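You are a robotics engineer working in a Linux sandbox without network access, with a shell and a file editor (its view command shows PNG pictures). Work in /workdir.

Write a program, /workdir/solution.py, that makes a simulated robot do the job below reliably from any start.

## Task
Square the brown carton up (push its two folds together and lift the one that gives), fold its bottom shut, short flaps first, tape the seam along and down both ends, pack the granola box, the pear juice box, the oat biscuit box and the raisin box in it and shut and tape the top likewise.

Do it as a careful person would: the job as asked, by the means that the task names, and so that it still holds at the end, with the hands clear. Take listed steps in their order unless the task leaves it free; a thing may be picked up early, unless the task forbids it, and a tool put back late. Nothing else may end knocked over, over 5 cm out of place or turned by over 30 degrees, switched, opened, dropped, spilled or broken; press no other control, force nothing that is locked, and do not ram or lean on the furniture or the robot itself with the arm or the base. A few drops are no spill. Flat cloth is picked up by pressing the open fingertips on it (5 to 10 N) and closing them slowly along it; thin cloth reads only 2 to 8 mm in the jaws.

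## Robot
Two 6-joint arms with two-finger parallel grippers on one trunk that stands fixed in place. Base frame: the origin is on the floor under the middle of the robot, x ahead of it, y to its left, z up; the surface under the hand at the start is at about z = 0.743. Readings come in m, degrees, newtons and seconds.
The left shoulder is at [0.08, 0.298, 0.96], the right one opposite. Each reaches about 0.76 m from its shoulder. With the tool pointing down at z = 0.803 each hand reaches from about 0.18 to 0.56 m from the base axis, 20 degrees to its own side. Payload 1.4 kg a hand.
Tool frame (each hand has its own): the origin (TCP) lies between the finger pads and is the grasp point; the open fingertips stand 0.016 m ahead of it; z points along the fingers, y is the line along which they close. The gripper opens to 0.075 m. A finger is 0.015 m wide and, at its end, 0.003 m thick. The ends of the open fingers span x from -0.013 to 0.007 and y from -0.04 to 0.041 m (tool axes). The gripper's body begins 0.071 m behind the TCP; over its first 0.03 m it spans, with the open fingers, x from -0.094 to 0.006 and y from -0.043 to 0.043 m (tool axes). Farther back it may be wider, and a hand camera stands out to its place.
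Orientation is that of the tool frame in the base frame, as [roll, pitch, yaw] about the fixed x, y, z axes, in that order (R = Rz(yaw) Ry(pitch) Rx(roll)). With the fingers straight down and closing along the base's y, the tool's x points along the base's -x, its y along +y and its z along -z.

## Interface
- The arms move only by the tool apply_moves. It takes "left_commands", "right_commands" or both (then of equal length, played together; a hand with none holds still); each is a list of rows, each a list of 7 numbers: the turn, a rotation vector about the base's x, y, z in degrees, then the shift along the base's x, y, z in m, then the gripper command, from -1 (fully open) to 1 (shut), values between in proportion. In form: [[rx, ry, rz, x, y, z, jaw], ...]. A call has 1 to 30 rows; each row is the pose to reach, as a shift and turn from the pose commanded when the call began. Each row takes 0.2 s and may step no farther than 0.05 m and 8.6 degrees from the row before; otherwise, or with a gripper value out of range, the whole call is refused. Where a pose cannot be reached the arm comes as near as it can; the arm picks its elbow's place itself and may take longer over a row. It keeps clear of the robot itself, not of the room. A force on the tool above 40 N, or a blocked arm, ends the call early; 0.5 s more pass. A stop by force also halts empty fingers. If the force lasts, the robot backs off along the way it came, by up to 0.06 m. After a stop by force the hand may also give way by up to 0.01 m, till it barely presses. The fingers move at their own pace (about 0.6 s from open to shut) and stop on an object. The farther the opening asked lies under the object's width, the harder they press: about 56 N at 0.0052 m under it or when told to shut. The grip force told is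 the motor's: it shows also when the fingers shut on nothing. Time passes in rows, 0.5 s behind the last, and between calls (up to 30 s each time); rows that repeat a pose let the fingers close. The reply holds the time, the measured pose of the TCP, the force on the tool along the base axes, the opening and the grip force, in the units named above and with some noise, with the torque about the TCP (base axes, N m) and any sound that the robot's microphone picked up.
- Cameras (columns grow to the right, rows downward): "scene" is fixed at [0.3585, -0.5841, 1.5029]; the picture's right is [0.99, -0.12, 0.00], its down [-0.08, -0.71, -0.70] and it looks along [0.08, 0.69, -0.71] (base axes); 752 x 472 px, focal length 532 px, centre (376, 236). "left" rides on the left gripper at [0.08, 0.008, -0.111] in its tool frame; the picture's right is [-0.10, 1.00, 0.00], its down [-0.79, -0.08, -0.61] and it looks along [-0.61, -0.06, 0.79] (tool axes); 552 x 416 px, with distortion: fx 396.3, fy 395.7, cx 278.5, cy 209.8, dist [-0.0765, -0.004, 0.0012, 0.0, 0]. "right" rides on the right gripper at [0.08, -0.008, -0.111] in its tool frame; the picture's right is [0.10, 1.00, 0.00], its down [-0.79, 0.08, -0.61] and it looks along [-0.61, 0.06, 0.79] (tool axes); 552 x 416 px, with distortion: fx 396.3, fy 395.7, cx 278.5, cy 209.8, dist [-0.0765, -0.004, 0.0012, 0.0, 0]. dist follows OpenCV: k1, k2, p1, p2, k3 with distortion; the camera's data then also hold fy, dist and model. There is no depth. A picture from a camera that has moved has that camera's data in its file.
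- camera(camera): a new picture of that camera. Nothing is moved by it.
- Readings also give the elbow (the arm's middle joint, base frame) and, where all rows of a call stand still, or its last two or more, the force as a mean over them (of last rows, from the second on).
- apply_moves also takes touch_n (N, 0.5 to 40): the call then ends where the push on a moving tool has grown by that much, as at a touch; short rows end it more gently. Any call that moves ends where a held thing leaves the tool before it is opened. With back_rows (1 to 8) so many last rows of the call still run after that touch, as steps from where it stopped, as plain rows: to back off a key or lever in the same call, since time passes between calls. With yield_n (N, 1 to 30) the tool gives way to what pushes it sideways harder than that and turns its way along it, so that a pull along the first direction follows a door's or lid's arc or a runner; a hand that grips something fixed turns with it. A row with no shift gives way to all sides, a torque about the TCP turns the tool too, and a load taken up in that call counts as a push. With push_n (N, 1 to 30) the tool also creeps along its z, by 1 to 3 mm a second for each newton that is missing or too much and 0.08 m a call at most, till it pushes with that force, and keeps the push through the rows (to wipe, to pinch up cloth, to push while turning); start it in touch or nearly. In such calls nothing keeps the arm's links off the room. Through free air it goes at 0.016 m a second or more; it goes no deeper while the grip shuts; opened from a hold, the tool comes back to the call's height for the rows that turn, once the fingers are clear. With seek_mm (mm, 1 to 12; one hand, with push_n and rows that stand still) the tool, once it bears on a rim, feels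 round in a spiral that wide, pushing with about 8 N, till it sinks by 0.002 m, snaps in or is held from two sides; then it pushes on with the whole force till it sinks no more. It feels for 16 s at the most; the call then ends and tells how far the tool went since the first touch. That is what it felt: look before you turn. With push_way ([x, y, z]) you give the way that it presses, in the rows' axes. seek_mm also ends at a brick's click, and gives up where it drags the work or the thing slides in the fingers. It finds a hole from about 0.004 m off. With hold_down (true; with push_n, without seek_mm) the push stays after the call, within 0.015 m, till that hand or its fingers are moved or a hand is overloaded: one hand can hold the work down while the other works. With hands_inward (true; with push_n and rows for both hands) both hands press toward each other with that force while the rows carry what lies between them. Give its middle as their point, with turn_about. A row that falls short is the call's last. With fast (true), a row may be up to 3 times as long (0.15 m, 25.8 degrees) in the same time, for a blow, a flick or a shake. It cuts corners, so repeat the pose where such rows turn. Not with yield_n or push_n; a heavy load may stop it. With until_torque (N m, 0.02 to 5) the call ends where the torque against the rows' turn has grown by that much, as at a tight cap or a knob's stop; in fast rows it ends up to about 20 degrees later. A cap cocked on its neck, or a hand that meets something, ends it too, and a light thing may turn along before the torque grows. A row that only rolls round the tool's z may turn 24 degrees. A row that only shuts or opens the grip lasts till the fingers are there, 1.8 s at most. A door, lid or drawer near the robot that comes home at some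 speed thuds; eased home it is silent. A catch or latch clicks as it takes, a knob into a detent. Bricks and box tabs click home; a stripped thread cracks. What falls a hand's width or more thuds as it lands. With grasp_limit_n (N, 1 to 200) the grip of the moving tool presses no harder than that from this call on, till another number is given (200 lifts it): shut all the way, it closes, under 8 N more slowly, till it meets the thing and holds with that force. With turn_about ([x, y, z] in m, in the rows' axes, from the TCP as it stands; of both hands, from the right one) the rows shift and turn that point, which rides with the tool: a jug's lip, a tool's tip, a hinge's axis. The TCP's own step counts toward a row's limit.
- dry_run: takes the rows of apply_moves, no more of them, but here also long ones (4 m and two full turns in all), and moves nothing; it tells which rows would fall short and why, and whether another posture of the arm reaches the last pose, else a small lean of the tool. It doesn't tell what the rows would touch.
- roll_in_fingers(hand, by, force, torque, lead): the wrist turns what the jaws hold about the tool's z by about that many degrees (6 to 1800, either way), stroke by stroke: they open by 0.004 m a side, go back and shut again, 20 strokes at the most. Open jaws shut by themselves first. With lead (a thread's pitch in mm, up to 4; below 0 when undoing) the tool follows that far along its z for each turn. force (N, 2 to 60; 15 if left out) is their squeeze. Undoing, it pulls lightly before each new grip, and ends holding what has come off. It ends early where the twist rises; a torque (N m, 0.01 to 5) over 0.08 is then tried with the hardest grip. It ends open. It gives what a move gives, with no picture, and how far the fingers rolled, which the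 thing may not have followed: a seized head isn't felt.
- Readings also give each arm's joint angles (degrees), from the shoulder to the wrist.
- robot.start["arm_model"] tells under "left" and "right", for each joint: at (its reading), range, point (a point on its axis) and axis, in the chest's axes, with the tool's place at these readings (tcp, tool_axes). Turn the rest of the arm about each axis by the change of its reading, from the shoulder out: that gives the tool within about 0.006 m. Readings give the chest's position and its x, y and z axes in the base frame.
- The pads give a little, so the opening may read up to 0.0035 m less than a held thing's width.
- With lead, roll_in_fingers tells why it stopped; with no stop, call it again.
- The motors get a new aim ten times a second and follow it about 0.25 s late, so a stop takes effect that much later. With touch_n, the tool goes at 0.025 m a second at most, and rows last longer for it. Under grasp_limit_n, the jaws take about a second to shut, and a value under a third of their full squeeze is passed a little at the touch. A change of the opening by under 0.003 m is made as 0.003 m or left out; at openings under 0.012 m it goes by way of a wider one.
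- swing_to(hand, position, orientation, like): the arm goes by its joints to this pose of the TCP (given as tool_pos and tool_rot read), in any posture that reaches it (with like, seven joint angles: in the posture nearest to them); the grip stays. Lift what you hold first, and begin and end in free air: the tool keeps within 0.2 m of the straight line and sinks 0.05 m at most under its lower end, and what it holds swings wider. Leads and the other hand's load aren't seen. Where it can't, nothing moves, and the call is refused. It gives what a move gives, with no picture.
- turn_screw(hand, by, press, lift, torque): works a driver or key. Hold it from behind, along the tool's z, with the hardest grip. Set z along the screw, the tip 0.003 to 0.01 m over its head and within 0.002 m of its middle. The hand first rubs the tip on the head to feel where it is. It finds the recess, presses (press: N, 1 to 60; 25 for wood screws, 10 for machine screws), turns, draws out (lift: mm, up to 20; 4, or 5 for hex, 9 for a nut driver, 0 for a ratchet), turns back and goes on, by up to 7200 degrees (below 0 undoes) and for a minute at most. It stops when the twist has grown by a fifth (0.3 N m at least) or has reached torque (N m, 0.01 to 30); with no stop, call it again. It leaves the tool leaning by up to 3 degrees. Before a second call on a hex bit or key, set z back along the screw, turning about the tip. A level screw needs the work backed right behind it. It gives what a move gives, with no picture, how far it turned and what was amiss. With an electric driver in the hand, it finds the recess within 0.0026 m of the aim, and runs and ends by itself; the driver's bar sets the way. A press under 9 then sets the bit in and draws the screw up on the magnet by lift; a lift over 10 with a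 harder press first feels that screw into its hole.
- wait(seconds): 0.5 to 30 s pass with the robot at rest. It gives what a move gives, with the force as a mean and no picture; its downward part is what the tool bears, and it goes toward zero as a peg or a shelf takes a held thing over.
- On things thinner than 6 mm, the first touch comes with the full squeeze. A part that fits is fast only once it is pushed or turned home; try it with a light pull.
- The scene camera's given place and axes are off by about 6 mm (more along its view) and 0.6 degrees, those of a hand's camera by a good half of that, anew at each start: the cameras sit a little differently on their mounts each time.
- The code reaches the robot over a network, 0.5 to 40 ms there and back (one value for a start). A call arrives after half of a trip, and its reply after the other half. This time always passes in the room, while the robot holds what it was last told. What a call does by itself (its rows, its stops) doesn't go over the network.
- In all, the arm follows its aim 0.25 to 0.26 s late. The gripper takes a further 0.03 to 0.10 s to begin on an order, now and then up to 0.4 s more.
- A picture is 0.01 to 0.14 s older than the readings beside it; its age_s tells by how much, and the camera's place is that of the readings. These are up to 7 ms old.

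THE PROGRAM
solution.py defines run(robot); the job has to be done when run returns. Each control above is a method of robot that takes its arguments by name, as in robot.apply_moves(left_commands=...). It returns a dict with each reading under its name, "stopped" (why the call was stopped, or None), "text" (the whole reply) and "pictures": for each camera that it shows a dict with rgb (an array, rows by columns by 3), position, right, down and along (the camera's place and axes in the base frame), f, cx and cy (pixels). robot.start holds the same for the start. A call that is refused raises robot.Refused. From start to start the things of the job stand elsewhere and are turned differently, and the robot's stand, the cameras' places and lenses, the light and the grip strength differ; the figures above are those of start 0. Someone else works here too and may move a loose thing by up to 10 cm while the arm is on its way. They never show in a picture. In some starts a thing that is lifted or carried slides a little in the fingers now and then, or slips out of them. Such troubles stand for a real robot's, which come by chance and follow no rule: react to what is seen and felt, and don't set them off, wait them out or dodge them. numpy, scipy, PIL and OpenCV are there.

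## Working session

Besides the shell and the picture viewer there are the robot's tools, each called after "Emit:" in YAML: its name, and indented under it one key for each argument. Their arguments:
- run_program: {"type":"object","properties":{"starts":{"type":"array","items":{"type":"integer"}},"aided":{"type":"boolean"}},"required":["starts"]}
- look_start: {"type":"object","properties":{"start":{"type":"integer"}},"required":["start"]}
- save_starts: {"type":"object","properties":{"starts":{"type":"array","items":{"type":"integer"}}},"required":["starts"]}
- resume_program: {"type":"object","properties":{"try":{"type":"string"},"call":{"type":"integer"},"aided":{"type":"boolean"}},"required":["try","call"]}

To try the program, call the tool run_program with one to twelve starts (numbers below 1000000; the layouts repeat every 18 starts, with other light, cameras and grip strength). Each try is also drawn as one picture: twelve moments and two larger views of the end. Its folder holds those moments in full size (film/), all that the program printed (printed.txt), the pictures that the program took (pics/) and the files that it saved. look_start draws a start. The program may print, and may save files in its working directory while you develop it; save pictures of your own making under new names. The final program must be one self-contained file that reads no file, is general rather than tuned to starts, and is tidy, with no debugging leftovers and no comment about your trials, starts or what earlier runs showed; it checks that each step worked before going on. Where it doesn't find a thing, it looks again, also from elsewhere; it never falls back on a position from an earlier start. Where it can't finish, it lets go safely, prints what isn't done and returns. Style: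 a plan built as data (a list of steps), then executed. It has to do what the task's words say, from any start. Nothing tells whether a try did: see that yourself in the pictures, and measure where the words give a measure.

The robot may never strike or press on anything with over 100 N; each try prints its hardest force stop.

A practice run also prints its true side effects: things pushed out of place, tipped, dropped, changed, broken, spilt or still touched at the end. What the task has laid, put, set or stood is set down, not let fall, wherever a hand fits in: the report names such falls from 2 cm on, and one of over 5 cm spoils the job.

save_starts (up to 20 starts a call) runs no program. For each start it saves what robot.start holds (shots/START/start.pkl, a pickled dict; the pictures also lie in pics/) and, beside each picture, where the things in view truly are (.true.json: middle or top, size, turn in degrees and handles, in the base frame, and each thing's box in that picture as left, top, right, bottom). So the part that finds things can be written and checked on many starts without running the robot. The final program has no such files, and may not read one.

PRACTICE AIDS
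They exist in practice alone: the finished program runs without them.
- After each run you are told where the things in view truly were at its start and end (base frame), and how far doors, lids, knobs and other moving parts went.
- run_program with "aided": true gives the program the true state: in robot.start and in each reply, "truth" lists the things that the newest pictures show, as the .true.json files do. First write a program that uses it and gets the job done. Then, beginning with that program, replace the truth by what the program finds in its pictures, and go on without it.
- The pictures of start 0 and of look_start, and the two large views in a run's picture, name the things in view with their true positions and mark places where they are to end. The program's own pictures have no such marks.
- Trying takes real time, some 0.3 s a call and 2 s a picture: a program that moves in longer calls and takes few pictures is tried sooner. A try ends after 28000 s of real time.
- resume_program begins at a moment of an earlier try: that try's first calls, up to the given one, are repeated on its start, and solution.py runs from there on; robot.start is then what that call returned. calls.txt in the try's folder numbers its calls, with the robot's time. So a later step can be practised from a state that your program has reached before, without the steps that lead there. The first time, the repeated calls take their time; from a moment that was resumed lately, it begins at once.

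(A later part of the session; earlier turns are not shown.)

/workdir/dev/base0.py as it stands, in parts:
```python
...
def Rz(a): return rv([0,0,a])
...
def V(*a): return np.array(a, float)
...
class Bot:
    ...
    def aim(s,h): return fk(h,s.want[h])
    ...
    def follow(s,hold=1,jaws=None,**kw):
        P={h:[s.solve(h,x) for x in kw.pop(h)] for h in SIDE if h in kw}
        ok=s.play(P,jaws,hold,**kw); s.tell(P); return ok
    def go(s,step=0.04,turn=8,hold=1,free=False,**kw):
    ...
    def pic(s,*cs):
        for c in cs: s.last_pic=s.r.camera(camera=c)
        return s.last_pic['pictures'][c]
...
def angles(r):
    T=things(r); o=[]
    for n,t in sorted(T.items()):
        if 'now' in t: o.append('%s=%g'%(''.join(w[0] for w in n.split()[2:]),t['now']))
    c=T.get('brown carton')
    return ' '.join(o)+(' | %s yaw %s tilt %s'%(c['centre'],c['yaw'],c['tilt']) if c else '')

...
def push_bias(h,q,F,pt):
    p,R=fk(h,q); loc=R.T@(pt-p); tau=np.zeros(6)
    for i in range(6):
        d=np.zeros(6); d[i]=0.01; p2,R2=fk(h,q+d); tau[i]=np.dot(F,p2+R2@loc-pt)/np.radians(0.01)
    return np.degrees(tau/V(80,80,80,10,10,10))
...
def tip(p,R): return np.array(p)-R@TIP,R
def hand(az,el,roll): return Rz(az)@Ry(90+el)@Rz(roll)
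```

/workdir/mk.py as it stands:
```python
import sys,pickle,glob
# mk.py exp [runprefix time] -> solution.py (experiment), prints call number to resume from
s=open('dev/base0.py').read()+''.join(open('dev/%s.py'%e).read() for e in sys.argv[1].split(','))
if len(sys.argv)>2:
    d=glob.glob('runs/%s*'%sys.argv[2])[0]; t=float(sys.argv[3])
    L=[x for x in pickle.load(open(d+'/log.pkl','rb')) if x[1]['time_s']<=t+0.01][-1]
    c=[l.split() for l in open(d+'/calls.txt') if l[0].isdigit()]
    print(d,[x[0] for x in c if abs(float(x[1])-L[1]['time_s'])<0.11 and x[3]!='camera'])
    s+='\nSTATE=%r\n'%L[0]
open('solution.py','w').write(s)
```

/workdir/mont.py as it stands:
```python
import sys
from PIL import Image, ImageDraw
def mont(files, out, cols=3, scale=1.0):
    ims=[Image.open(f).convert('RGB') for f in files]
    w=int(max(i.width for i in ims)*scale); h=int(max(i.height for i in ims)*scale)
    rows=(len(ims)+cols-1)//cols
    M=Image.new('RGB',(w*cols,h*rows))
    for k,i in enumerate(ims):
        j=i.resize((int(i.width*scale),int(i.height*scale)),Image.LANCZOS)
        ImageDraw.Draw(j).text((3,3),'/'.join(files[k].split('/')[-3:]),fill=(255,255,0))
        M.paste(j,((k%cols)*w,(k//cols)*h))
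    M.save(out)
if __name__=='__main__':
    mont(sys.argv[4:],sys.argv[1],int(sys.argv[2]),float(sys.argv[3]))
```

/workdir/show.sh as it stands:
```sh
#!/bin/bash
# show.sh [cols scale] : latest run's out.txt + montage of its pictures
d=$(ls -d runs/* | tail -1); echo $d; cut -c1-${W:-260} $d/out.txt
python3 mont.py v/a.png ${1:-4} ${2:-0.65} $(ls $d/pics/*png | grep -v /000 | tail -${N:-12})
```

View /workdir/v/a.png

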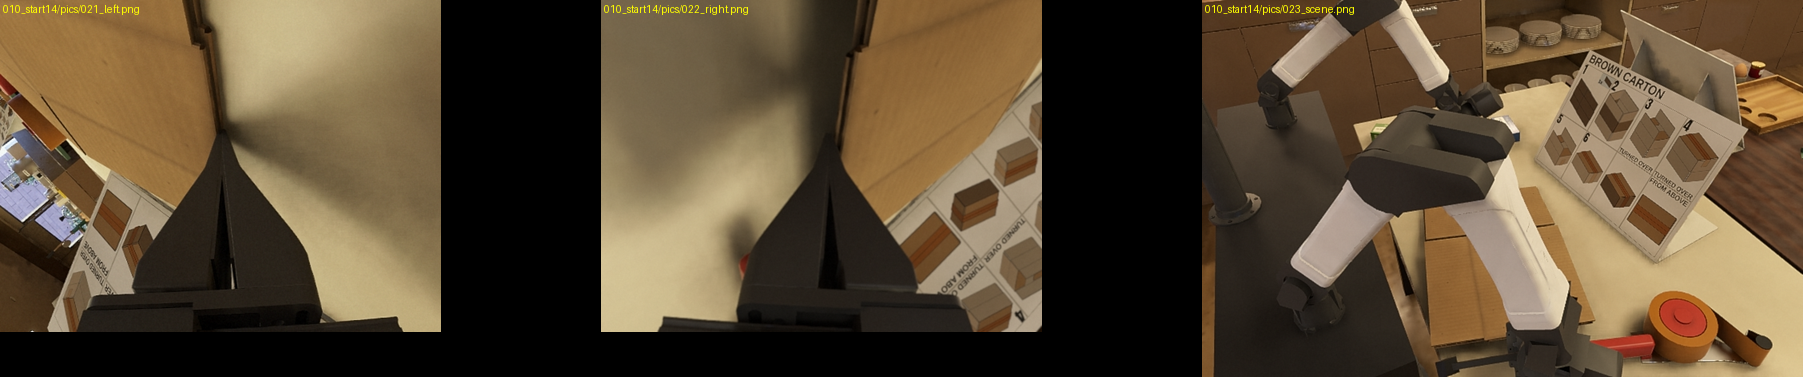

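```bash
cd /workdir
cat > dev/e5.py <<'E'
def main(b):
    c=V(0.406,-0.132,0.731); yaw=-104; X=Rz(yaw)@V(1,0,0); U=V(0,0,1)
    a0=8
    for a,F in ((8,10),(15,7),(30,3),(50,1.5),(70,1),(90,1),(110,1)):
        b.bias['left']=push_bias('left',b.want['left'],X*F-U*1,c-X*0.12)
        b.bias['right']=push_bias('right',b.want['right'],-X*F,b.aim('right')[0])
        P=[tip(c+X*(0.12+0.17*math.cos(math.radians(t)))+U*0.17*math.sin(math.radians(t))*(1-0.08*min(1,t/60)),hand(yaw+180-25,50-t*0.25,70)) for t in np.linspace(a0,a,6)[1:]]
        b.follow(right=P,left=[b.aim('left')]); a0=a; b.pic('scene'); print(a,angles(b.last_pic))
    b.pic('left','right')
    b.go(right=(b.aim('right')[0]+X*0.15,),step=0.01); b.pic('scene'); print(angles(b.last_pic))
    for i in range(3): b.last=b.r.wait(seconds=3); print(angles(b.last))
E
python3 mk.py e5 010 21.1; tail -3 runs/010_start14/calls.txt
```

```text
runs/010_start14 ['16']
17 21.1 s camera
18 21.1 s camera
19 21.1 s camera
```

Emit:
resume_program:
  try: "runs/010_start14"
  call: 16
  aided: true

```text
start 14: the program ran to its end; ended at 48 s after 21 calls; force stops 0; side effects: bp carton is still touched; bp carton right is still touched; picture: runs/011_start14/film.png
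truly, at the start (base frame, m): brown carton middle [0.406, -0.132, 0.732], turned -104.0 degrees; granola box middle [0.365, 0.134, 0.749], turned 25.0 degrees; brown carton inside top [0.362, -0.121, 0.819], turned -104.0 degrees; pear juice box middle [0.308, 0.313, 0.749], turned 147.0 degrees; oat biscuit box middle [0.606, 0.206, 0.746], turned 83.0 degrees; raisin box middle [0.521, 0.278, 0.743], turned 93.0 degrees; brown carton left bottom flap middle [0.327, -0.076, 0.739], turned to 0.0 degrees (shut 90.0, open 0.0); brown carton front bottom flap middle [0.315, -0.109, 0.732], turned to 0.0 degrees (shut 90.0, open 0.0); brown carton left wall middle [0.414, -0.098, 0.739], turned to 2.0 degrees (shut 90.0, open 0.0); brown carton back bottom flap middle [0.272, -0.274, 0.742], turned to 0.0 degrees (shut 90.0, open 0.0); brown carton right bottom flap middle [0.267, -0.309, 0.735], turned to -0.0 degrees (shut 90.0, open 0.0); brown carton back wall middle [0.363, -0.297, 0.742], turned to 178.0 degrees (shut 90.0, open 0.0); brown carton left top flap middle [0.502, -0.121, 0.739], turned to 0.0 degrees (shut 90.0, open 0.0); brown carton front top flap middle [0.497, -0.156, 0.732], turned to 0.0 degrees (shut 90.0, open 0.0); brown carton right wall middle [0.355, -0.331, 0.735], turned to 2.0 degrees (shut 90.0, open 0.0); brown carton back top flap middle [0.454, -0.32, 0.742], turned to 0.0 degrees (shut 90.0, open 0.0)
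truly, at the end (base frame, m): brown carton middle [0.413, -0.121, 0.769], turned -105.0 degrees; oat biscuit box middle [0.606, 0.206, 0.746], turned 83.0 degrees; brown carton right wall middle [0.365, -0.297, 0.857], turned to 19.8 degrees (shut 90.0, open 0.0); brown carton left wall middle [0.425, -0.074, 0.787], turned to 19.8 degrees (shut 90.0, open 0.0); brown carton back wall middle [0.378, -0.25, 0.876], turned to 160.2 degrees (shut 90.0, open 0.0); brown carton right bottom flap middle [0.278, -0.273, 0.857], turned to -0.0 degrees (shut 90.0, open 0.0); brown carton right top flap middle [0.452, -0.32, 0.857], turned to -0.1 degrees (shut 90.0, open 0.0); brown carton left bottom flap middle [0.339, -0.05, 0.787], turned to -0.0 degrees (shut 90.0, open 0.0); brown carton left top flap middle [0.512, -0.097, 0.787], turned to 0.0 degrees (shut 90.0, open 0.0); brown carton back bottom flap middle [0.287, -0.225, 0.876], turned to 0.0 degrees (shut 90.0, open 0.0); brown carton back top flap middle [0.468, -0.274, 0.876], turned to 0.0 degrees (shut 90.0, open 0.0); brown carton front bottom flap middle [0.322, -0.096, 0.769], turned to 0.1 degrees (shut 90.0, open 0.0); red tape gun middle [0.546, -0.501, 0.76], turned -19.0 degrees; leaflet middle [0.734, -0.142, 0.863], turned -84.0 degrees
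truly, parts that move: brown carton left bottom flap turns from 90 (shut) to 0 (open) degrees: 0 at the start, 0 to 0 on the way, -0 at the end; brown carton front bottom flap turns from 90 (shut) to 0 (open) degrees: 0 at the start, 0 to 0.1 on the way, 0.1 at the end; brown carton left wall turns from 90 (shut) to 0 (open) degrees: 2 at the start, 2 to 37.9 on the way, 19.8 at the end; brown carton back bottom flap turns from 90 (shut) to 0 (open) degrees: 0 at the start, 0 to 0 on the way, 0 at the end; brown carton right bottom flap turns from 90 (shut) to 0 (open) degrees: -0 at the start, -0 to -0 on the way, -0 at the end; brown carton back wall turns from 90 (shut) to 0 (open) degrees: 178 at the start, 142.1 to 178 on the way, 160.2 at the end; brown carton left top flap turns from 90 (shut) to 0 (open) degrees: 0 at the start, 0 to 0 on the way, 0 at the end; brown carton front top flap turns from 90 (shut) to 0 (open) degrees: 0 at the start, 0 to 0 on the way, 0 at the end
```

```bash
cd /workdir; N=6 ./show.sh 3 0.7 | grep -v " l \["
```

```text
runs/011_start14
  t=23.2 r [ 0.322 -0.418  0.767] err [-5.  1.  1.] lag [ 2.1  0.6  2.1  3.5 -7.4  2.8] F [-1.2 -9.6  0.7] op 0.0
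8 bbf=-0 btf=0 bw=170 fbf=0.1 lbf=-0 ltf=0 lw=10 rbf=-0 rtf=-0.1 rw=10 | [0.406, -0.127, 0.733] yaw -105.0 tilt 0
  t=24.9 r [ 0.325 -0.419  0.78 ] err [-2. -4. -5.] lag [ 1.4 -0.1  1.5  3.9 -6.4  1.9] F [-1.2 -7.  -2.1] op 0.0
15 bbf=-0 btf=0 bw=170 fbf=0.1 lbf=-0 ltf=0 lw=10 rbf=-0 rtf=-0.1 rw=10 | [0.407, -0.127, 0.736] yaw -105.0 tilt 2
  t=26.7 r [ 0.327 -0.413  0.813] err [ -4. -14. -10.] lag [ 1.5  0.2  0.1  3.6 -5.7  1.7] F [ 0.  -8.5 -2. ] op 0.0
30 bbf=-0 btf=0 bw=170 fbf=0.1 lbf=-0 ltf=0 lw=10 rbf=-0 rtf=-0.1 rw=10 | [0.407, -0.127, 0.746] yaw -105.0 tilt 6
  t=28.5 r [ 0.341 -0.378  0.855] err [  1. -15.  -7.] lag [ 1.2  0.8 -0.1  3.2 -4.4  1.2] F [-0.5 -7.   0.8] op 0.0
50 bbf=-0 btf=0 bw=142.9 fbf=0.1 lbf=-0 ltf=0 lw=37.1 rbf=-0 rtf=-0.1 rw=37.1 | [0.413, -0.121, 0.738] yaw -105.0 tilt 2
  t=30.2 r [ 0.348 -0.316  0.88 ] err [-4. -2. -6.] lag [ 0.7 -0.2 -0.6  0.5 -1.4  1.1] F [ 1.6 -4.6 -0.3] op 0.0
70 bbf=-0 btf=0 bw=142.9 fbf=0.1 lbf=-0 ltf=0 lw=37.1 rbf=-0 rtf=-0.1 rw=37.1 | [0.41, -0.119, 0.761] yaw -107.0 tilt 14
  t=32.0 r [ 0.36  -0.259  0.892] err [-6. -1. -2.] lag [ 0.6  0.5 -0.6 -0.9 -0.8  0.5] F [ 1.4 -4.  -1. ] op 0.0
90 bbf=-0 btf=0 bw=152.6 fbf=0.1 ftf=0 lbf=-0 ltf=0 lw=27.4 rbf=-0 rtf=-0.1 rw=27.4 | [0.41, -0.11, 0.787] yaw -108.0 tilt 27
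  t=33.8 r [ 0.374 -0.201  0.877] err [-5.  1. -6.] lag [ 0.4 -1.  -0.3 -0.7  0.1  0.3] F [-0.6 -2.2  1.8] op 0.0
110 bbf=-0 btf=0 bw=165.2 fbf=0.1 lbf=-0 ltf=0 lw=14.8 rbf=-0 rtf=-0.1 rw=14.8 | [0.417, -0.101, 0.804] yaw -106.0 tilt 36
  t=37.8 r [ 0.344 -0.348  0.882] err [ 1. -0. -1.] lag [-0.1 -0.   0.2  0.5 -1.  -0.2] F [-1.4  3.3  0.5] op 0.0
bbf=-0 btf=0 bw=161.4 fbf=0.1 ftf=0 lbf=-0 ltf=0 lw=18.6 rbf=-0 rtf=-0.1 rw=18.6 | [0.413, -0.12, 0.77] yaw -105.0 tilt 18
bbf=-0 btf=0 bw=161 fbf=0.1 ftf=0 lbf=-0 ltf=0 lw=19 rbf=-0 rtf=-0.1 rw=19 | [0.413, -0.12, 0.769] yaw -105.0 tilt 18
bbf=0 btf=0 bw=160.5 fbf=0.1 ftf=0 lbf=-0 ltf=0 lw=19.5 rbf=-0 rtf=-0.1 rw=19.5 | [0.413, -0.12, 0.769] yaw -105.0 tilt 18
bbf=0 btf=0 bw=160.2 fbf=0.1 ftf=0 lbf=-0 ltf=0 lw=19.8 rbf=-0 rtf=-0.1 rw=19.8 | [0.413, -0.121, 0.769] yaw -105.0 tilt 18
```

View /workdir/v/a.png

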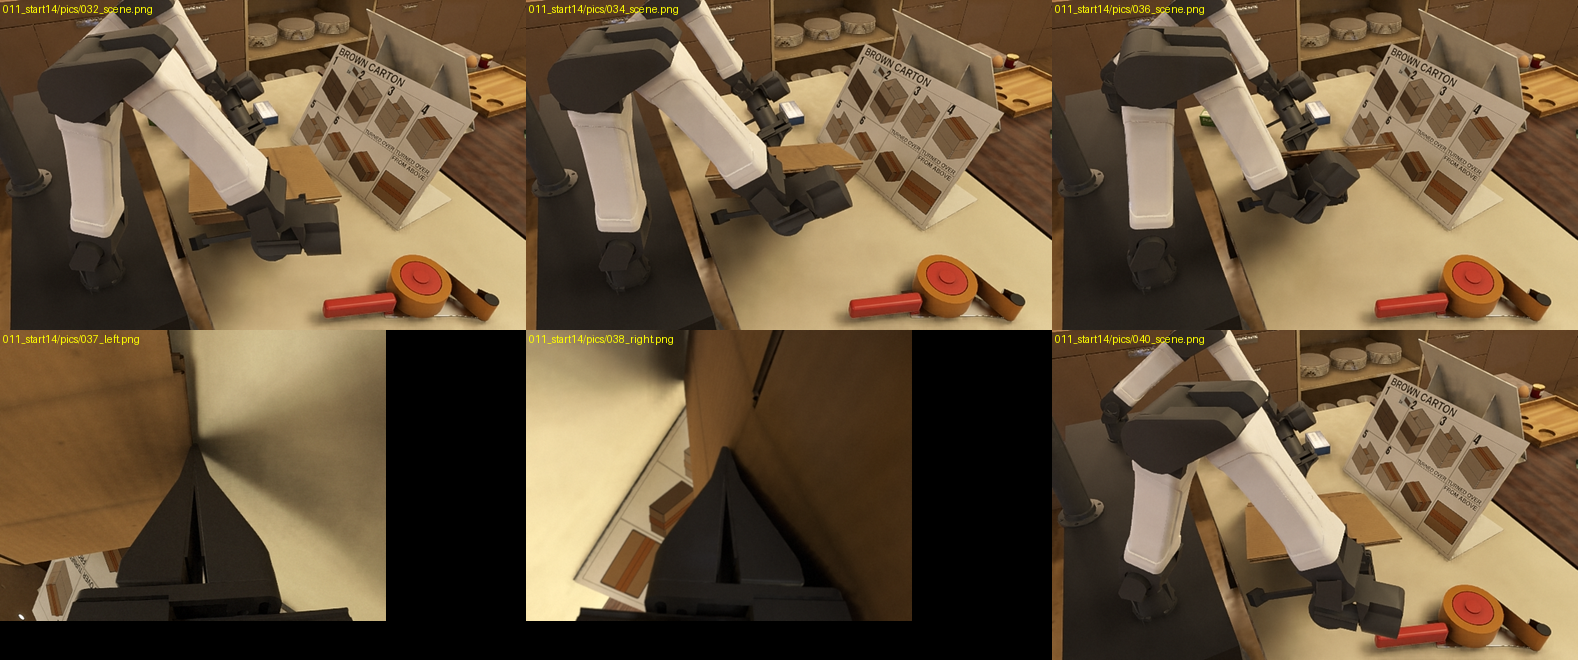

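```bash
cd /workdir && ls && cat dev/base0.py
```

```text
crop.py
dev
mk.py
mont.py
pics
runs
shots
show.sh
solution.py
start0
v
import math, time, pickle
import numpy as np, cv2
from scipy.spatial.transform import Rotation as Rot

def rpy(a): return Rot.from_euler('xyz', a, degrees=True).as_matrix()
def rv(v): return Rot.from_rotvec(np.asarray(v, float), degrees=True).as_matrix()
def Rx(a): return rv([a,0,0])
def Ry(a): return rv([0,a,0])
def Rz(a): return rv([0,0,a])
def rotvec(R): return Rot.from_matrix(R).as_rotvec(degrees=True)
def V(*a): return np.array(a, float)
def unit(v): return np.asarray(v,float)/np.linalg.norm(v)
DOWN = np.diag([-1.,1.,-1.])
np.set_printoptions(precision=4, suppress=True, linewidth=160)

def ray(cam, uv):
    x=(uv[0]-cam['cx'])/cam['f']; y=(uv[1]-cam['cy'])/cam.get('fy',cam['f'])
    if 'dist' in cam:
        K=np.array([[cam['f'],0,cam['cx']],[0,cam['fy'],cam['cy']],[0,0,1]])
        x,y=cv2.undistortPoints(np.array([[uv]],float),K,np.array(cam['dist'],float))[0,0]
    return np.array(cam['right'])*x+np.array(cam['down'])*y+np.array(cam['along'])
def on_z(cam,uv,z):
    d=ray(cam,uv); p=np.array(cam['position']); return p+d*(z-p[2])/d[2]

# ---------------- kinematics
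SIDE={'left':1.0,'right':-1.0}
L_UP,L_FORE,A_FORE,L_WR,L_TOOL,X_TOOL=0.264,0.2523,13.76,0.074,0.1665,0.044
QMIN=V(-148,-88,2,-88,-88,-118); QMAX=V(173,118,175,88,88,118)
def arm_base(h): return V(0.06,0.3*SIDE[h],0.96)
def fk(h,q,full=False):
    """q: azimuth, shoulder, elbow, wrist pitch, wrist yaw, roll (own convention)"""
    A=Rz(q[0]); s=arm_base(h)+A@V(0.02,0,0)
    e=s+A@Ry(q[1])@V(0,0,L_UP)
    w=e+A@Ry(q[1]+q[2]-A_FORE)@V(0,0,L_FORE)
    B=A@Ry(q[1]+q[2]+q[3]); c=w+B@V(0,0,L_WR)
    R=B@Rx(q[4])@Rz(q[5]); p=c+R@V(X_TOOL,0,L_TOOL)
    return (p,R,[s,e,w,c]) if full else (p,R)
def ik(h,p,R):
    c=p-R@V(X_TOOL,0,L_TOOL)-arm_base(h)
    az=math.degrees(math.atan2(c[1],c[0])); M=Rz(-az)@R
    yaw=-math.degrees(math.asin(np.clip(M[1,2],-1,1)))
    pit=math.degrees(math.atan2(M[0,2],M[2,2]))
    if pit<-30: pit+=360
    roll=math.degrees(math.atan2(M[1,0],M[1,1]))
    r=math.hypot(c[0],c[1])-0.02-L_WR*math.sin(math.radians(pit)); z=c[2]-L_WR*math.cos(math.radians(pit))
    d=math.hypot(r,z); k=(d*d-L_UP**2-L_FORE**2)/(2*L_UP*L_FORE)
    b=math.acos(np.clip(k,-1,1))
    sh=math.degrees(math.atan2(r,z)-math.atan2(L_FORE*math.sin(b),L_UP+L_FORE*math.cos(b)))
    el=math.degrees(b)+A_FORE
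    q=V(az,sh,el,pit-sh-el,yaw,roll)
    margin=min(np.min(q[1:]-QMIN[1:]),np.min(QMAX[1:]-q[1:]),(L_UP+L_FORE-d)*600)
    return q,margin

FRICTION=V(0.3,0.95,1.1,0.6,0.6,0.45)
def lin(a,b,step=0.03,turn=6.0,n=1):
    w=rotvec(b[1]@a[1].T); n=max(n,math.ceil(np.linalg.norm(b[0]-a[0])/step),math.ceil(np.linalg.norm(w)/turn))
    return [(a[0]+(b[0]-a[0])*k/n, rv(w*k/n)@a[1]) for k in range(1,n+1)]
class Bot:
    def __init__(s,robot):
        s.r=robot; s.last=robot.start; s.cmd={}; s.jaw={}; s.verbose=True; s.log=[]; s.want={}; s.ff={}; s.bias={}
        if 'left_tool_pos' not in s.last: s.last=robot.wait(seconds=0.5)
        for h in SIDE:
            s.cmd[h]=s.pose(h); o=s.last[h+'_opening']
            s.jaw[h]=1.0 if s.last[h+'_grip_force']>5 else float(np.clip(1-2*o/0.075,-1,1))
            s.want[h]=s.q(h); s.ff[h]=np.zeros(6); s.bias[h]=np.zeros(6)
    def state(s): return pickle.dumps((s.cmd,s.jaw,s.want,s.ff,s.bias))
    def restore(s,run,call):
        s.cmd,s.jaw,s.want,s.ff,s.bias=pickle.loads(STATE)
    def pose(s,h): return np.array(s.last[h+'_tool_pos']),rpy(s.last[h+'_tool_rot'])
    def q(s,h): return ik(h,*s.pose(h))[0]
    def aim(s,h): return fk(h,s.want[h])
    def force(s,h): return np.array(s.last[h+'_wrist_force'])
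    def lag(s,h): return (s.want[h]+s.bias[h]-s.q(h)).round(1)
    def play(s,paths,jaws=None,hold=1,**kw):
        n=max(len(v) for v in paths.values())+hold; C={}
        for h,j in (jaws or {}).items(): s.jaw[h]=j
        for h,Q in paths.items():
            Q=list(Q)+[Q[-1]]*(n-len(Q)); C[h]=[s.cmd[h]]
            for i,q in enumerate(Q):
                s.ff[h]=np.clip(s.ff[h]+6*(q-s.want[h]),-FRICTION,FRICTION); s.want[h]=q
                lead=(Q[min(i+1,n-1)]-q)*V(0,0,0,.6,.6,.6)
                C[h].append(fk(h,np.clip(q+s.ff[h]+s.bias[h]+lead,QMIN+V(2,2,18,2,2,2),QMAX-2)))
        rows={h:[] for h in C}
        for i in range(n):
            m=max(len(lin(C[h][i],C[h][i+1],0.048,8.4)) for h in C)
            for h in C: rows[h]+=lin(C[h][i],C[h][i+1],1,180,m)
        n=len(next(iter(rows.values())))
        for i in range(0,n,30):
            args={}
            for h,P in rows.items():
                p0,R0=s.cmd[h]
                args[h+'_commands']=[[*map(float,rotvec(R@R0.T)),*map(float,p-p0),float(s.jaw[h])] for p,R in P[i:i+30]]
                s.cmd[h]=P[i:i+30][-1]
            s.last=s.r.apply_moves(**args,**kw)
            ex=extra(s.last)
            if ex: print('   !!',ex)
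            bad=s.last['stopped'] or 'out of reach' in s.last['text']
            if bad:
                for h in rows: s.resync(h)
            s.log.append((s.state(),{k:v for k,v in s.last.items() if k!='pictures'},kw))
            if bad: return False
        return True
    def resync(s,h):
        p,R=s.pose(h); s.cmd[h]=(p,R); s.want[h]=s.q(h); s.ff[h]*=0; s.bias[h]*=0
        try:
            s.last=s.r.swing_to(hand=h,position=s.last[h+'_tool_pos'],orientation=s.last[h+'_tool_rot']); print('   resync',h,s.pose(h)[0]-p,extra(s.last))
        except s.r.Refused as e: print('   resync refused',e)
    def solve(s,h,pose):
        q,m=ik(h,*pose)
        if m<2: raise RuntimeError('out of reach %s %s %s %.0f'%(h,pose[0],q.round(0),m))
        return q
    def follow(s,hold=1,jaws=None,**kw):
        P={h:[s.solve(h,x) for x in kw.pop(h)] for h in SIDE if h in kw}
        ok=s.play(P,jaws,hold,**kw); s.tell(P); return ok
    def go(s,step=0.04,turn=8,hold=1,free=False,**kw):
        T={h:kw.pop(h) for h in SIDE if h in kw}; G={}; jaws={}
        for h,t in T.items():
            a=s.aim(h); G[h]=(a[0] if t[0] is None else np.array(t[0],float),a[1] if len(t)<2 or t[1] is None else t[1])
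            if len(t)>2: jaws[h]=t[2]
        n=max(len(lin(s.aim(h),G[h],step,turn)) for h in G)
        if free:
            E={h:s.solve(h,G[h]) for h in G}; n=max([n]+[int(np.abs(E[h]-s.want[h]).max()/turn)+1 for h in G])
            P={h:list(np.linspace(s.want[h],E[h],n+1)[1:]) for h in G}
        else: P={h:[s.solve(h,x) for x in lin(s.aim(h),G[h],1,180,n)] for h in G}
        ok=s.play(P,jaws,hold,**kw); s.tell(P); return ok
    def trim(s,*hs):
        for h in hs: s.bias[h]=s.bias[h]+0.9*(s.want[h]-s.q(h))
        s.play({h:[s.want[h]] for h in hs},hold=2); s.tell(hs)
    def tell(s,hs):
        if s.verbose:
            for h in hs:
                p,R=s.pose(h); g=s.aim(h); print('  t=%.1f'%s.last['time_s'],h[0],p.round(3),'err',((p-g[0])*1000).round(0),'lag',s.lag(h),'F',s.force(h),'op',s.last[h+'_opening'])
    def pic(s,*cs):
        for c in cs: s.last_pic=s.r.camera(camera=c)
        return s.last_pic['pictures'][c]
def look_pose(h,target,az,pitch,dist,roll=0):
    """tool pose whose camera looks at target"""
    R=Rz(az)@Ry(pitch)@Rz(roll)
    al=unit(V(-0.45,0,0.89)); cp=V(0.08,0,-0.111)
    return np.array(target)-R@(cp+al*dist),R

def things(r):
    t=r.get('truth') or []
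    return {x['name']:x for x in t}
def toolR(z,xhint):
    z=unit(z); x=unit(np.array(xhint,float)-z*np.dot(xhint,z)); return np.stack([x,np.cross(z,x),z],1)
def extra(r):
    return [l for l in r['text'].split('\n') if not l.startswith(('left_','right_','chest','time_s','left joints','right joints','stops so far'))]
def angles(r):
    T=things(r); o=[]
    for n,t in sorted(T.items()):
        if 'now' in t: o.append('%s=%g'%(''.join(w[0] for w in n.split()[2:]),t['now']))
    c=T.get('brown carton')
    return ' '.join(o)+(' | %s yaw %s tilt %s'%(c['centre'],c['yaw'],c['tilt']) if c else '')

def run(robot):
    import io,contextlib,traceback
    b=Bot(robot); f=io.StringIO()
    if 'STATE' in globals(): b.restore(0,0)
    with contextlib.redirect_stdout(f):
        try: main(b)
        except Exception: traceback.print_exc(file=f)
    open('out.txt','w').write(f.getvalue()); pickle.dump(b.log,open('log.pkl','wb'))
def push_bias(h,q,F,pt):
    p,R=fk(h,q); loc=R.T@(pt-p); tau=np.zeros(6)
    for i in range(6):
        d=np.zeros(6); d[i]=0.01; p2,R2=fk(h,q+d); tau[i]=np.dot(F,p2+R2@loc-pt)/np.radians(0.01)
    return np.degrees(tau/V(80,80,80,10,10,10))
TIP=V(-0.003,0,0.016)
def tip(p,R): return np.array(p)-R@TIP,R
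def hand(az,el,roll): return Rz(az)@Ry(90+el)@Rz(roll)
```

```bash
cd /workdir && cat mk.py show.sh dev/fake.py dev/e3.py dev/e4.py dev/e5.py dev/tools.py; ls runs dev v
```

```text
import sys,pickle,glob
# mk.py exp [runprefix time] -> solution.py (experiment), prints call number to resume from
s=open('dev/base0.py').read()+''.join(open('dev/%s.py'%e).read() for e in sys.argv[1].split(','))
if len(sys.argv)>2:
    d=glob.glob('runs/%s*'%sys.argv[2])[0]; t=float(sys.argv[3])
    L=[x for x in pickle.load(open(d+'/log.pkl','rb')) if x[1]['time_s']<=t+0.01][-1]
    c=[l.split() for l in open(d+'/calls.txt') if l[0].isdigit()]
    print(d,[x[0] for x in c if abs(float(x[1])-L[1]['time_s'])<0.11 and x[3]!='camera'])
    s+='\nSTATE=%r\n'%L[0]
open('solution.py','w').write(s)
#!/bin/bash
# show.sh [cols scale] : latest run's out.txt + montage of its pictures
d=$(ls -d runs/* | tail -1); echo $d; cut -c1-${W:-260} $d/out.txt
python3 mont.py v/a.png ${1:-4} ${2:-0.65} $(ls $d/pics/*png | grep -v /000 | tail -${N:-12})
import sys,pickle,json,numpy as np
exec(open('solution.py').read())
class Fake:
    Refused=Exception
    def __init__(s,n):
        s.start=pickle.load(open(f'shots/{n}/start.pkl','rb')); s.d=dict(s.start); s.d['text']='time_s'
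        s.d['truth']=s.start['truth']=sum((json.load(open(f'shots/{n}/pics/000_{c}.true.json'))['things'] for c in ('scene','left','right')),[])
        if len(sys.argv)>2:
            import glob
            s.d=dict([x for x in pickle.load(open(glob.glob('runs/%s*'%sys.argv[2])[0]+'/log.pkl','rb')) if x[1]['time_s']<=float(sys.argv[3])+0.01][-1][1],pictures=s.d['pictures']); s.start=dict(s.d)
    def apply_moves(s,**k):
        for h in SIDE:
            if h+'_commands' in k:
                r=k[h+'_commands'][-1]; s.d[h+'_tool_pos']=np.array(s.d[h+'_tool_pos'])+r[3:6]
                s.d[h+'_tool_rot']=Rot.from_matrix(rv(r[:3])@rpy(s.d[h+'_tool_rot'])).as_euler('xyz',degrees=True)
        return dict(s.d)
    def camera(s,**k): return dict(s.d)
    wait=camera
b=Bot(Fake(int(sys.argv[1]))); b.verbose=False
if 'STATE' in globals(): b.restore(0,0)
import io,contextlib
with contextlib.redirect_stdout(io.StringIO()): main(b)
print('kinematics ok')
def gunR(m_az,phi):
    m=Rz(m_az)@V(1,0,0); d=V(0,0,-1); c,s=math.cos(math.radians(phi)),math.sin(math.radians(phi))
    x=c*d+s*m; y=s*d-c*m
    return np.stack([x,y,np.cross(x,y)],1)
ROLLER=V(0.141,-0.05,0)
AL=10; TG=Ry(180-AL)@Rz(180); PG=V(-0.06,-0.0185,-0.004)
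def tool_for(roller,m_az,phi):
    G=gunR(m_az,phi); return np.array(roller)+G@(PG-ROLLER),G@TG
def gun(b): return things(b.last_pic).get('red tape gun')
def main(b):
    h='right'
    c=V(0.476,-0.521,0.767); G=Rz(17)
    p=c+G@(PG-V(0.02,0,0)); R=G@Ry(175)
    b.go(right=(p+V(0,0,0.10),R,-0.5),left=look_pose('left',V(0.45,-0.2,0.76),-55,140,0.45,0),free=True)
    b.go(right=(p+V(0,0,0.04),R))
    b.go(right=(p,R),step=0.02)
    b.go(right=(None,None,1),hold=3); print(b.last['right_grip_force'])
    G=Rz(45); p=p+V(0,-0.02,0)
    b.go(right=(p,G@Ry(175)),hold=3,turn=4)
    b.go(right=(None,None,-0.5),hold=3)
    b.go(right=(p+V(0,0,0.10),))
    b.pic('right'); t=gun(b); print(t)
    G=Rz(t['yaw']); p=np.array(t['centre'])+G@PG; R=G@TG
    b.go(right=(p+V(0,0,0.10),R),free=True)
    b.go(right=(p+V(0,0,0.04),R))
    b.go(right=(p,R),step=0.02)
    b.go(right=(None,None,1),hold=3); print(b.last['right_grip_force'])
    b.pic('right','scene')
    b.go(right=(p+V(-0.03,0.03,0.15),R),hold=3,step=0.02)
    b.pic('scene','right'); print(gun(b))
    b.go(right=tool_for(V(0.52,-0.30,0.83),97,0),hold=4,free=True)
    b.trim(h)
    b.pic('right','scene','left'); print(gun(b))
    for z in (0.79,0.77,0.755,0.74):
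        b.go(right=tool_for(V(0.52,-0.30,z),97,0),step=0.01,hold=2)
    b.pic('right','scene','left'); print(gun(b))
    m=Rz(97)@V(1,0,0)
    for d in (0.03,0.06,0.09,0.12,0.15):
        b.go(right=tool_for(V(0.52,-0.30,0.74)+m*d,97,0),step=0.005,hold=2); print(angles(b.last))
    b.pic('right','scene','left'); print(gun(b), things(b.last_pic).keys())
def main(b):
    h='right'; base=b.bias[h].copy()
    c=V(0.402,-0.086,0); X=Rz(-83)@V(1,0,0); Z=Rz(7)@V(1,0,0)
    def stroke(o,az,phi,d,F=8):
        m=Rz(az)@V(1,0,0)
        b.bias[h]=push_bias(h,b.want[h],V(0,0,4),b.aim(h)[0])
        b.go(right=(b.aim(h)[0]+V(0,0,0.05),))
        b.go(right=tool_for(o+V(0,0,0.80),az,phi))
        b.trim(h); base=b.bias[h].copy()
        b.go(right=tool_for(o+V(0,0,0.76),az,phi))
        b.bias[h]=base+push_bias(h,b.want[h],V(0,0,-F),o+V(0,0,0.76))
        b.go(right=(None,),hold=4)
        b.go(right=tool_for(o+V(0,0,0.76)+m*d,az,phi),step=0.008,hold=2,turn=3); print(angles(b.last))
        b.pic('scene','left')
    stroke(c+X*0.20+Z*0.0,97,-25,0.08)
    stroke(c+X*0.05+Z*0.0,97,0,-0.08)
    stroke(c+X*0.22+Z*0.125,97,0,0.1,5)
    stroke(c-X*0.035+Z*0.06,175,-15,0.09)
def main(b):
    c=V(0.406,-0.132,0.731); yaw=-104; X=Rz(yaw)@V(1,0,0); U=V(0,0,1)
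    a0=8
    for a,F in ((8,10),(15,7),(30,3),(50,1.5),(70,1),(90,1),(110,1)):
        b.bias['left']=push_bias('left',b.want['left'],X*F-U*1,c-X*0.12)
        b.bias['right']=push_bias('right',b.want['right'],-X*F,b.aim('right')[0])
        P=[tip(c+X*(0.12+0.17*math.cos(math.radians(t)))+U*0.17*math.sin(math.radians(t))*(1-0.08*min(1,t/60)),hand(yaw+180-25,50-t*0.25,70)) for t in np.linspace(a0,a,6)[1:]]
        b.follow(right=P,left=[b.aim('left')]); a0=a; b.pic('scene'); print(a,angles(b.last_pic))
    b.pic('left','right')
    b.go(right=(b.aim('right')[0]+X*0.15,),step=0.01); b.pic('scene'); print(angles(b.last_pic))
    for i in range(3): b.last=b.r.wait(seconds=3); print(angles(b.last))
import sys,json,glob; sys.path.insert(0,'/workdir/dev')
from base0 import *
from PIL import Image
def load(f):
    c=json.load(open(f.replace('.png','.json'))); c={k:(np.array(v,float) if isinstance(v,list) else v) for k,v in c.items()}
    c['rgb']=np.array(Image.open(f).convert('RGB')); return c
def proj(cam,P):
    P=np.asarray(P,float)-cam['position']; z=P@cam['along']; x=P@cam['right']/z; y=P@cam['down']/z
    if 'dist' in cam:
        k1,k2,p1,p2,k3=cam['dist']; r=np.minimum(x*x+y*y,2.5); g=1+k1*r+k2*r*r
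        x,y=x*g+2*p1*x*y+p2*(r+2*x*x), y*g+p1*(r+2*y*y)+2*p2*x*y
    return np.stack([cam['cx']+cam['f']*x,cam['cy']+cam.get('fy',cam['f'])*y],-1)
def ortho(cam,c,yaw,z,w,h,res):
    u,v=np.meshgrid(np.arange(-w/2,w/2,res),np.arange(h/2,-h/2,-res))
    P=np.stack([u,v,0*u],-1)@Rz(yaw).T+V(c[0],c[1],z)
    m=proj(cam,P).astype(np.float32)-0.5
    return cv2.remap(cam['rgb'],m[...,0],m[...,1],cv2.INTER_CUBIC)
def save(a,f='/workdir/v/a.png'): Image.fromarray(np.ascontiguousarray(a).astype(np.uint8)).save(f)
def jac(h,q):
    p,R=fk(h,q); J=np.zeros((6,6))
    for i in range(6):
        d=np.zeros(6); d[i]=1e-3; p2,R2=fk(h,q+d); J[:3,i]=(p2-p)/np.radians(1e-3); J[3:,i]=rotvec(R2@R.T)/1e-3
    return J
dev:
base0.py
e1.py
e2.py
e3.py
e4.py
e5.py
fake.py
tools.py

runs:
002_start6
003_start6
004_start6
005_start6
006_start6
007_start6
008_start6
009_start14
010_start14
011_start14

v:
a.png
b.png
```

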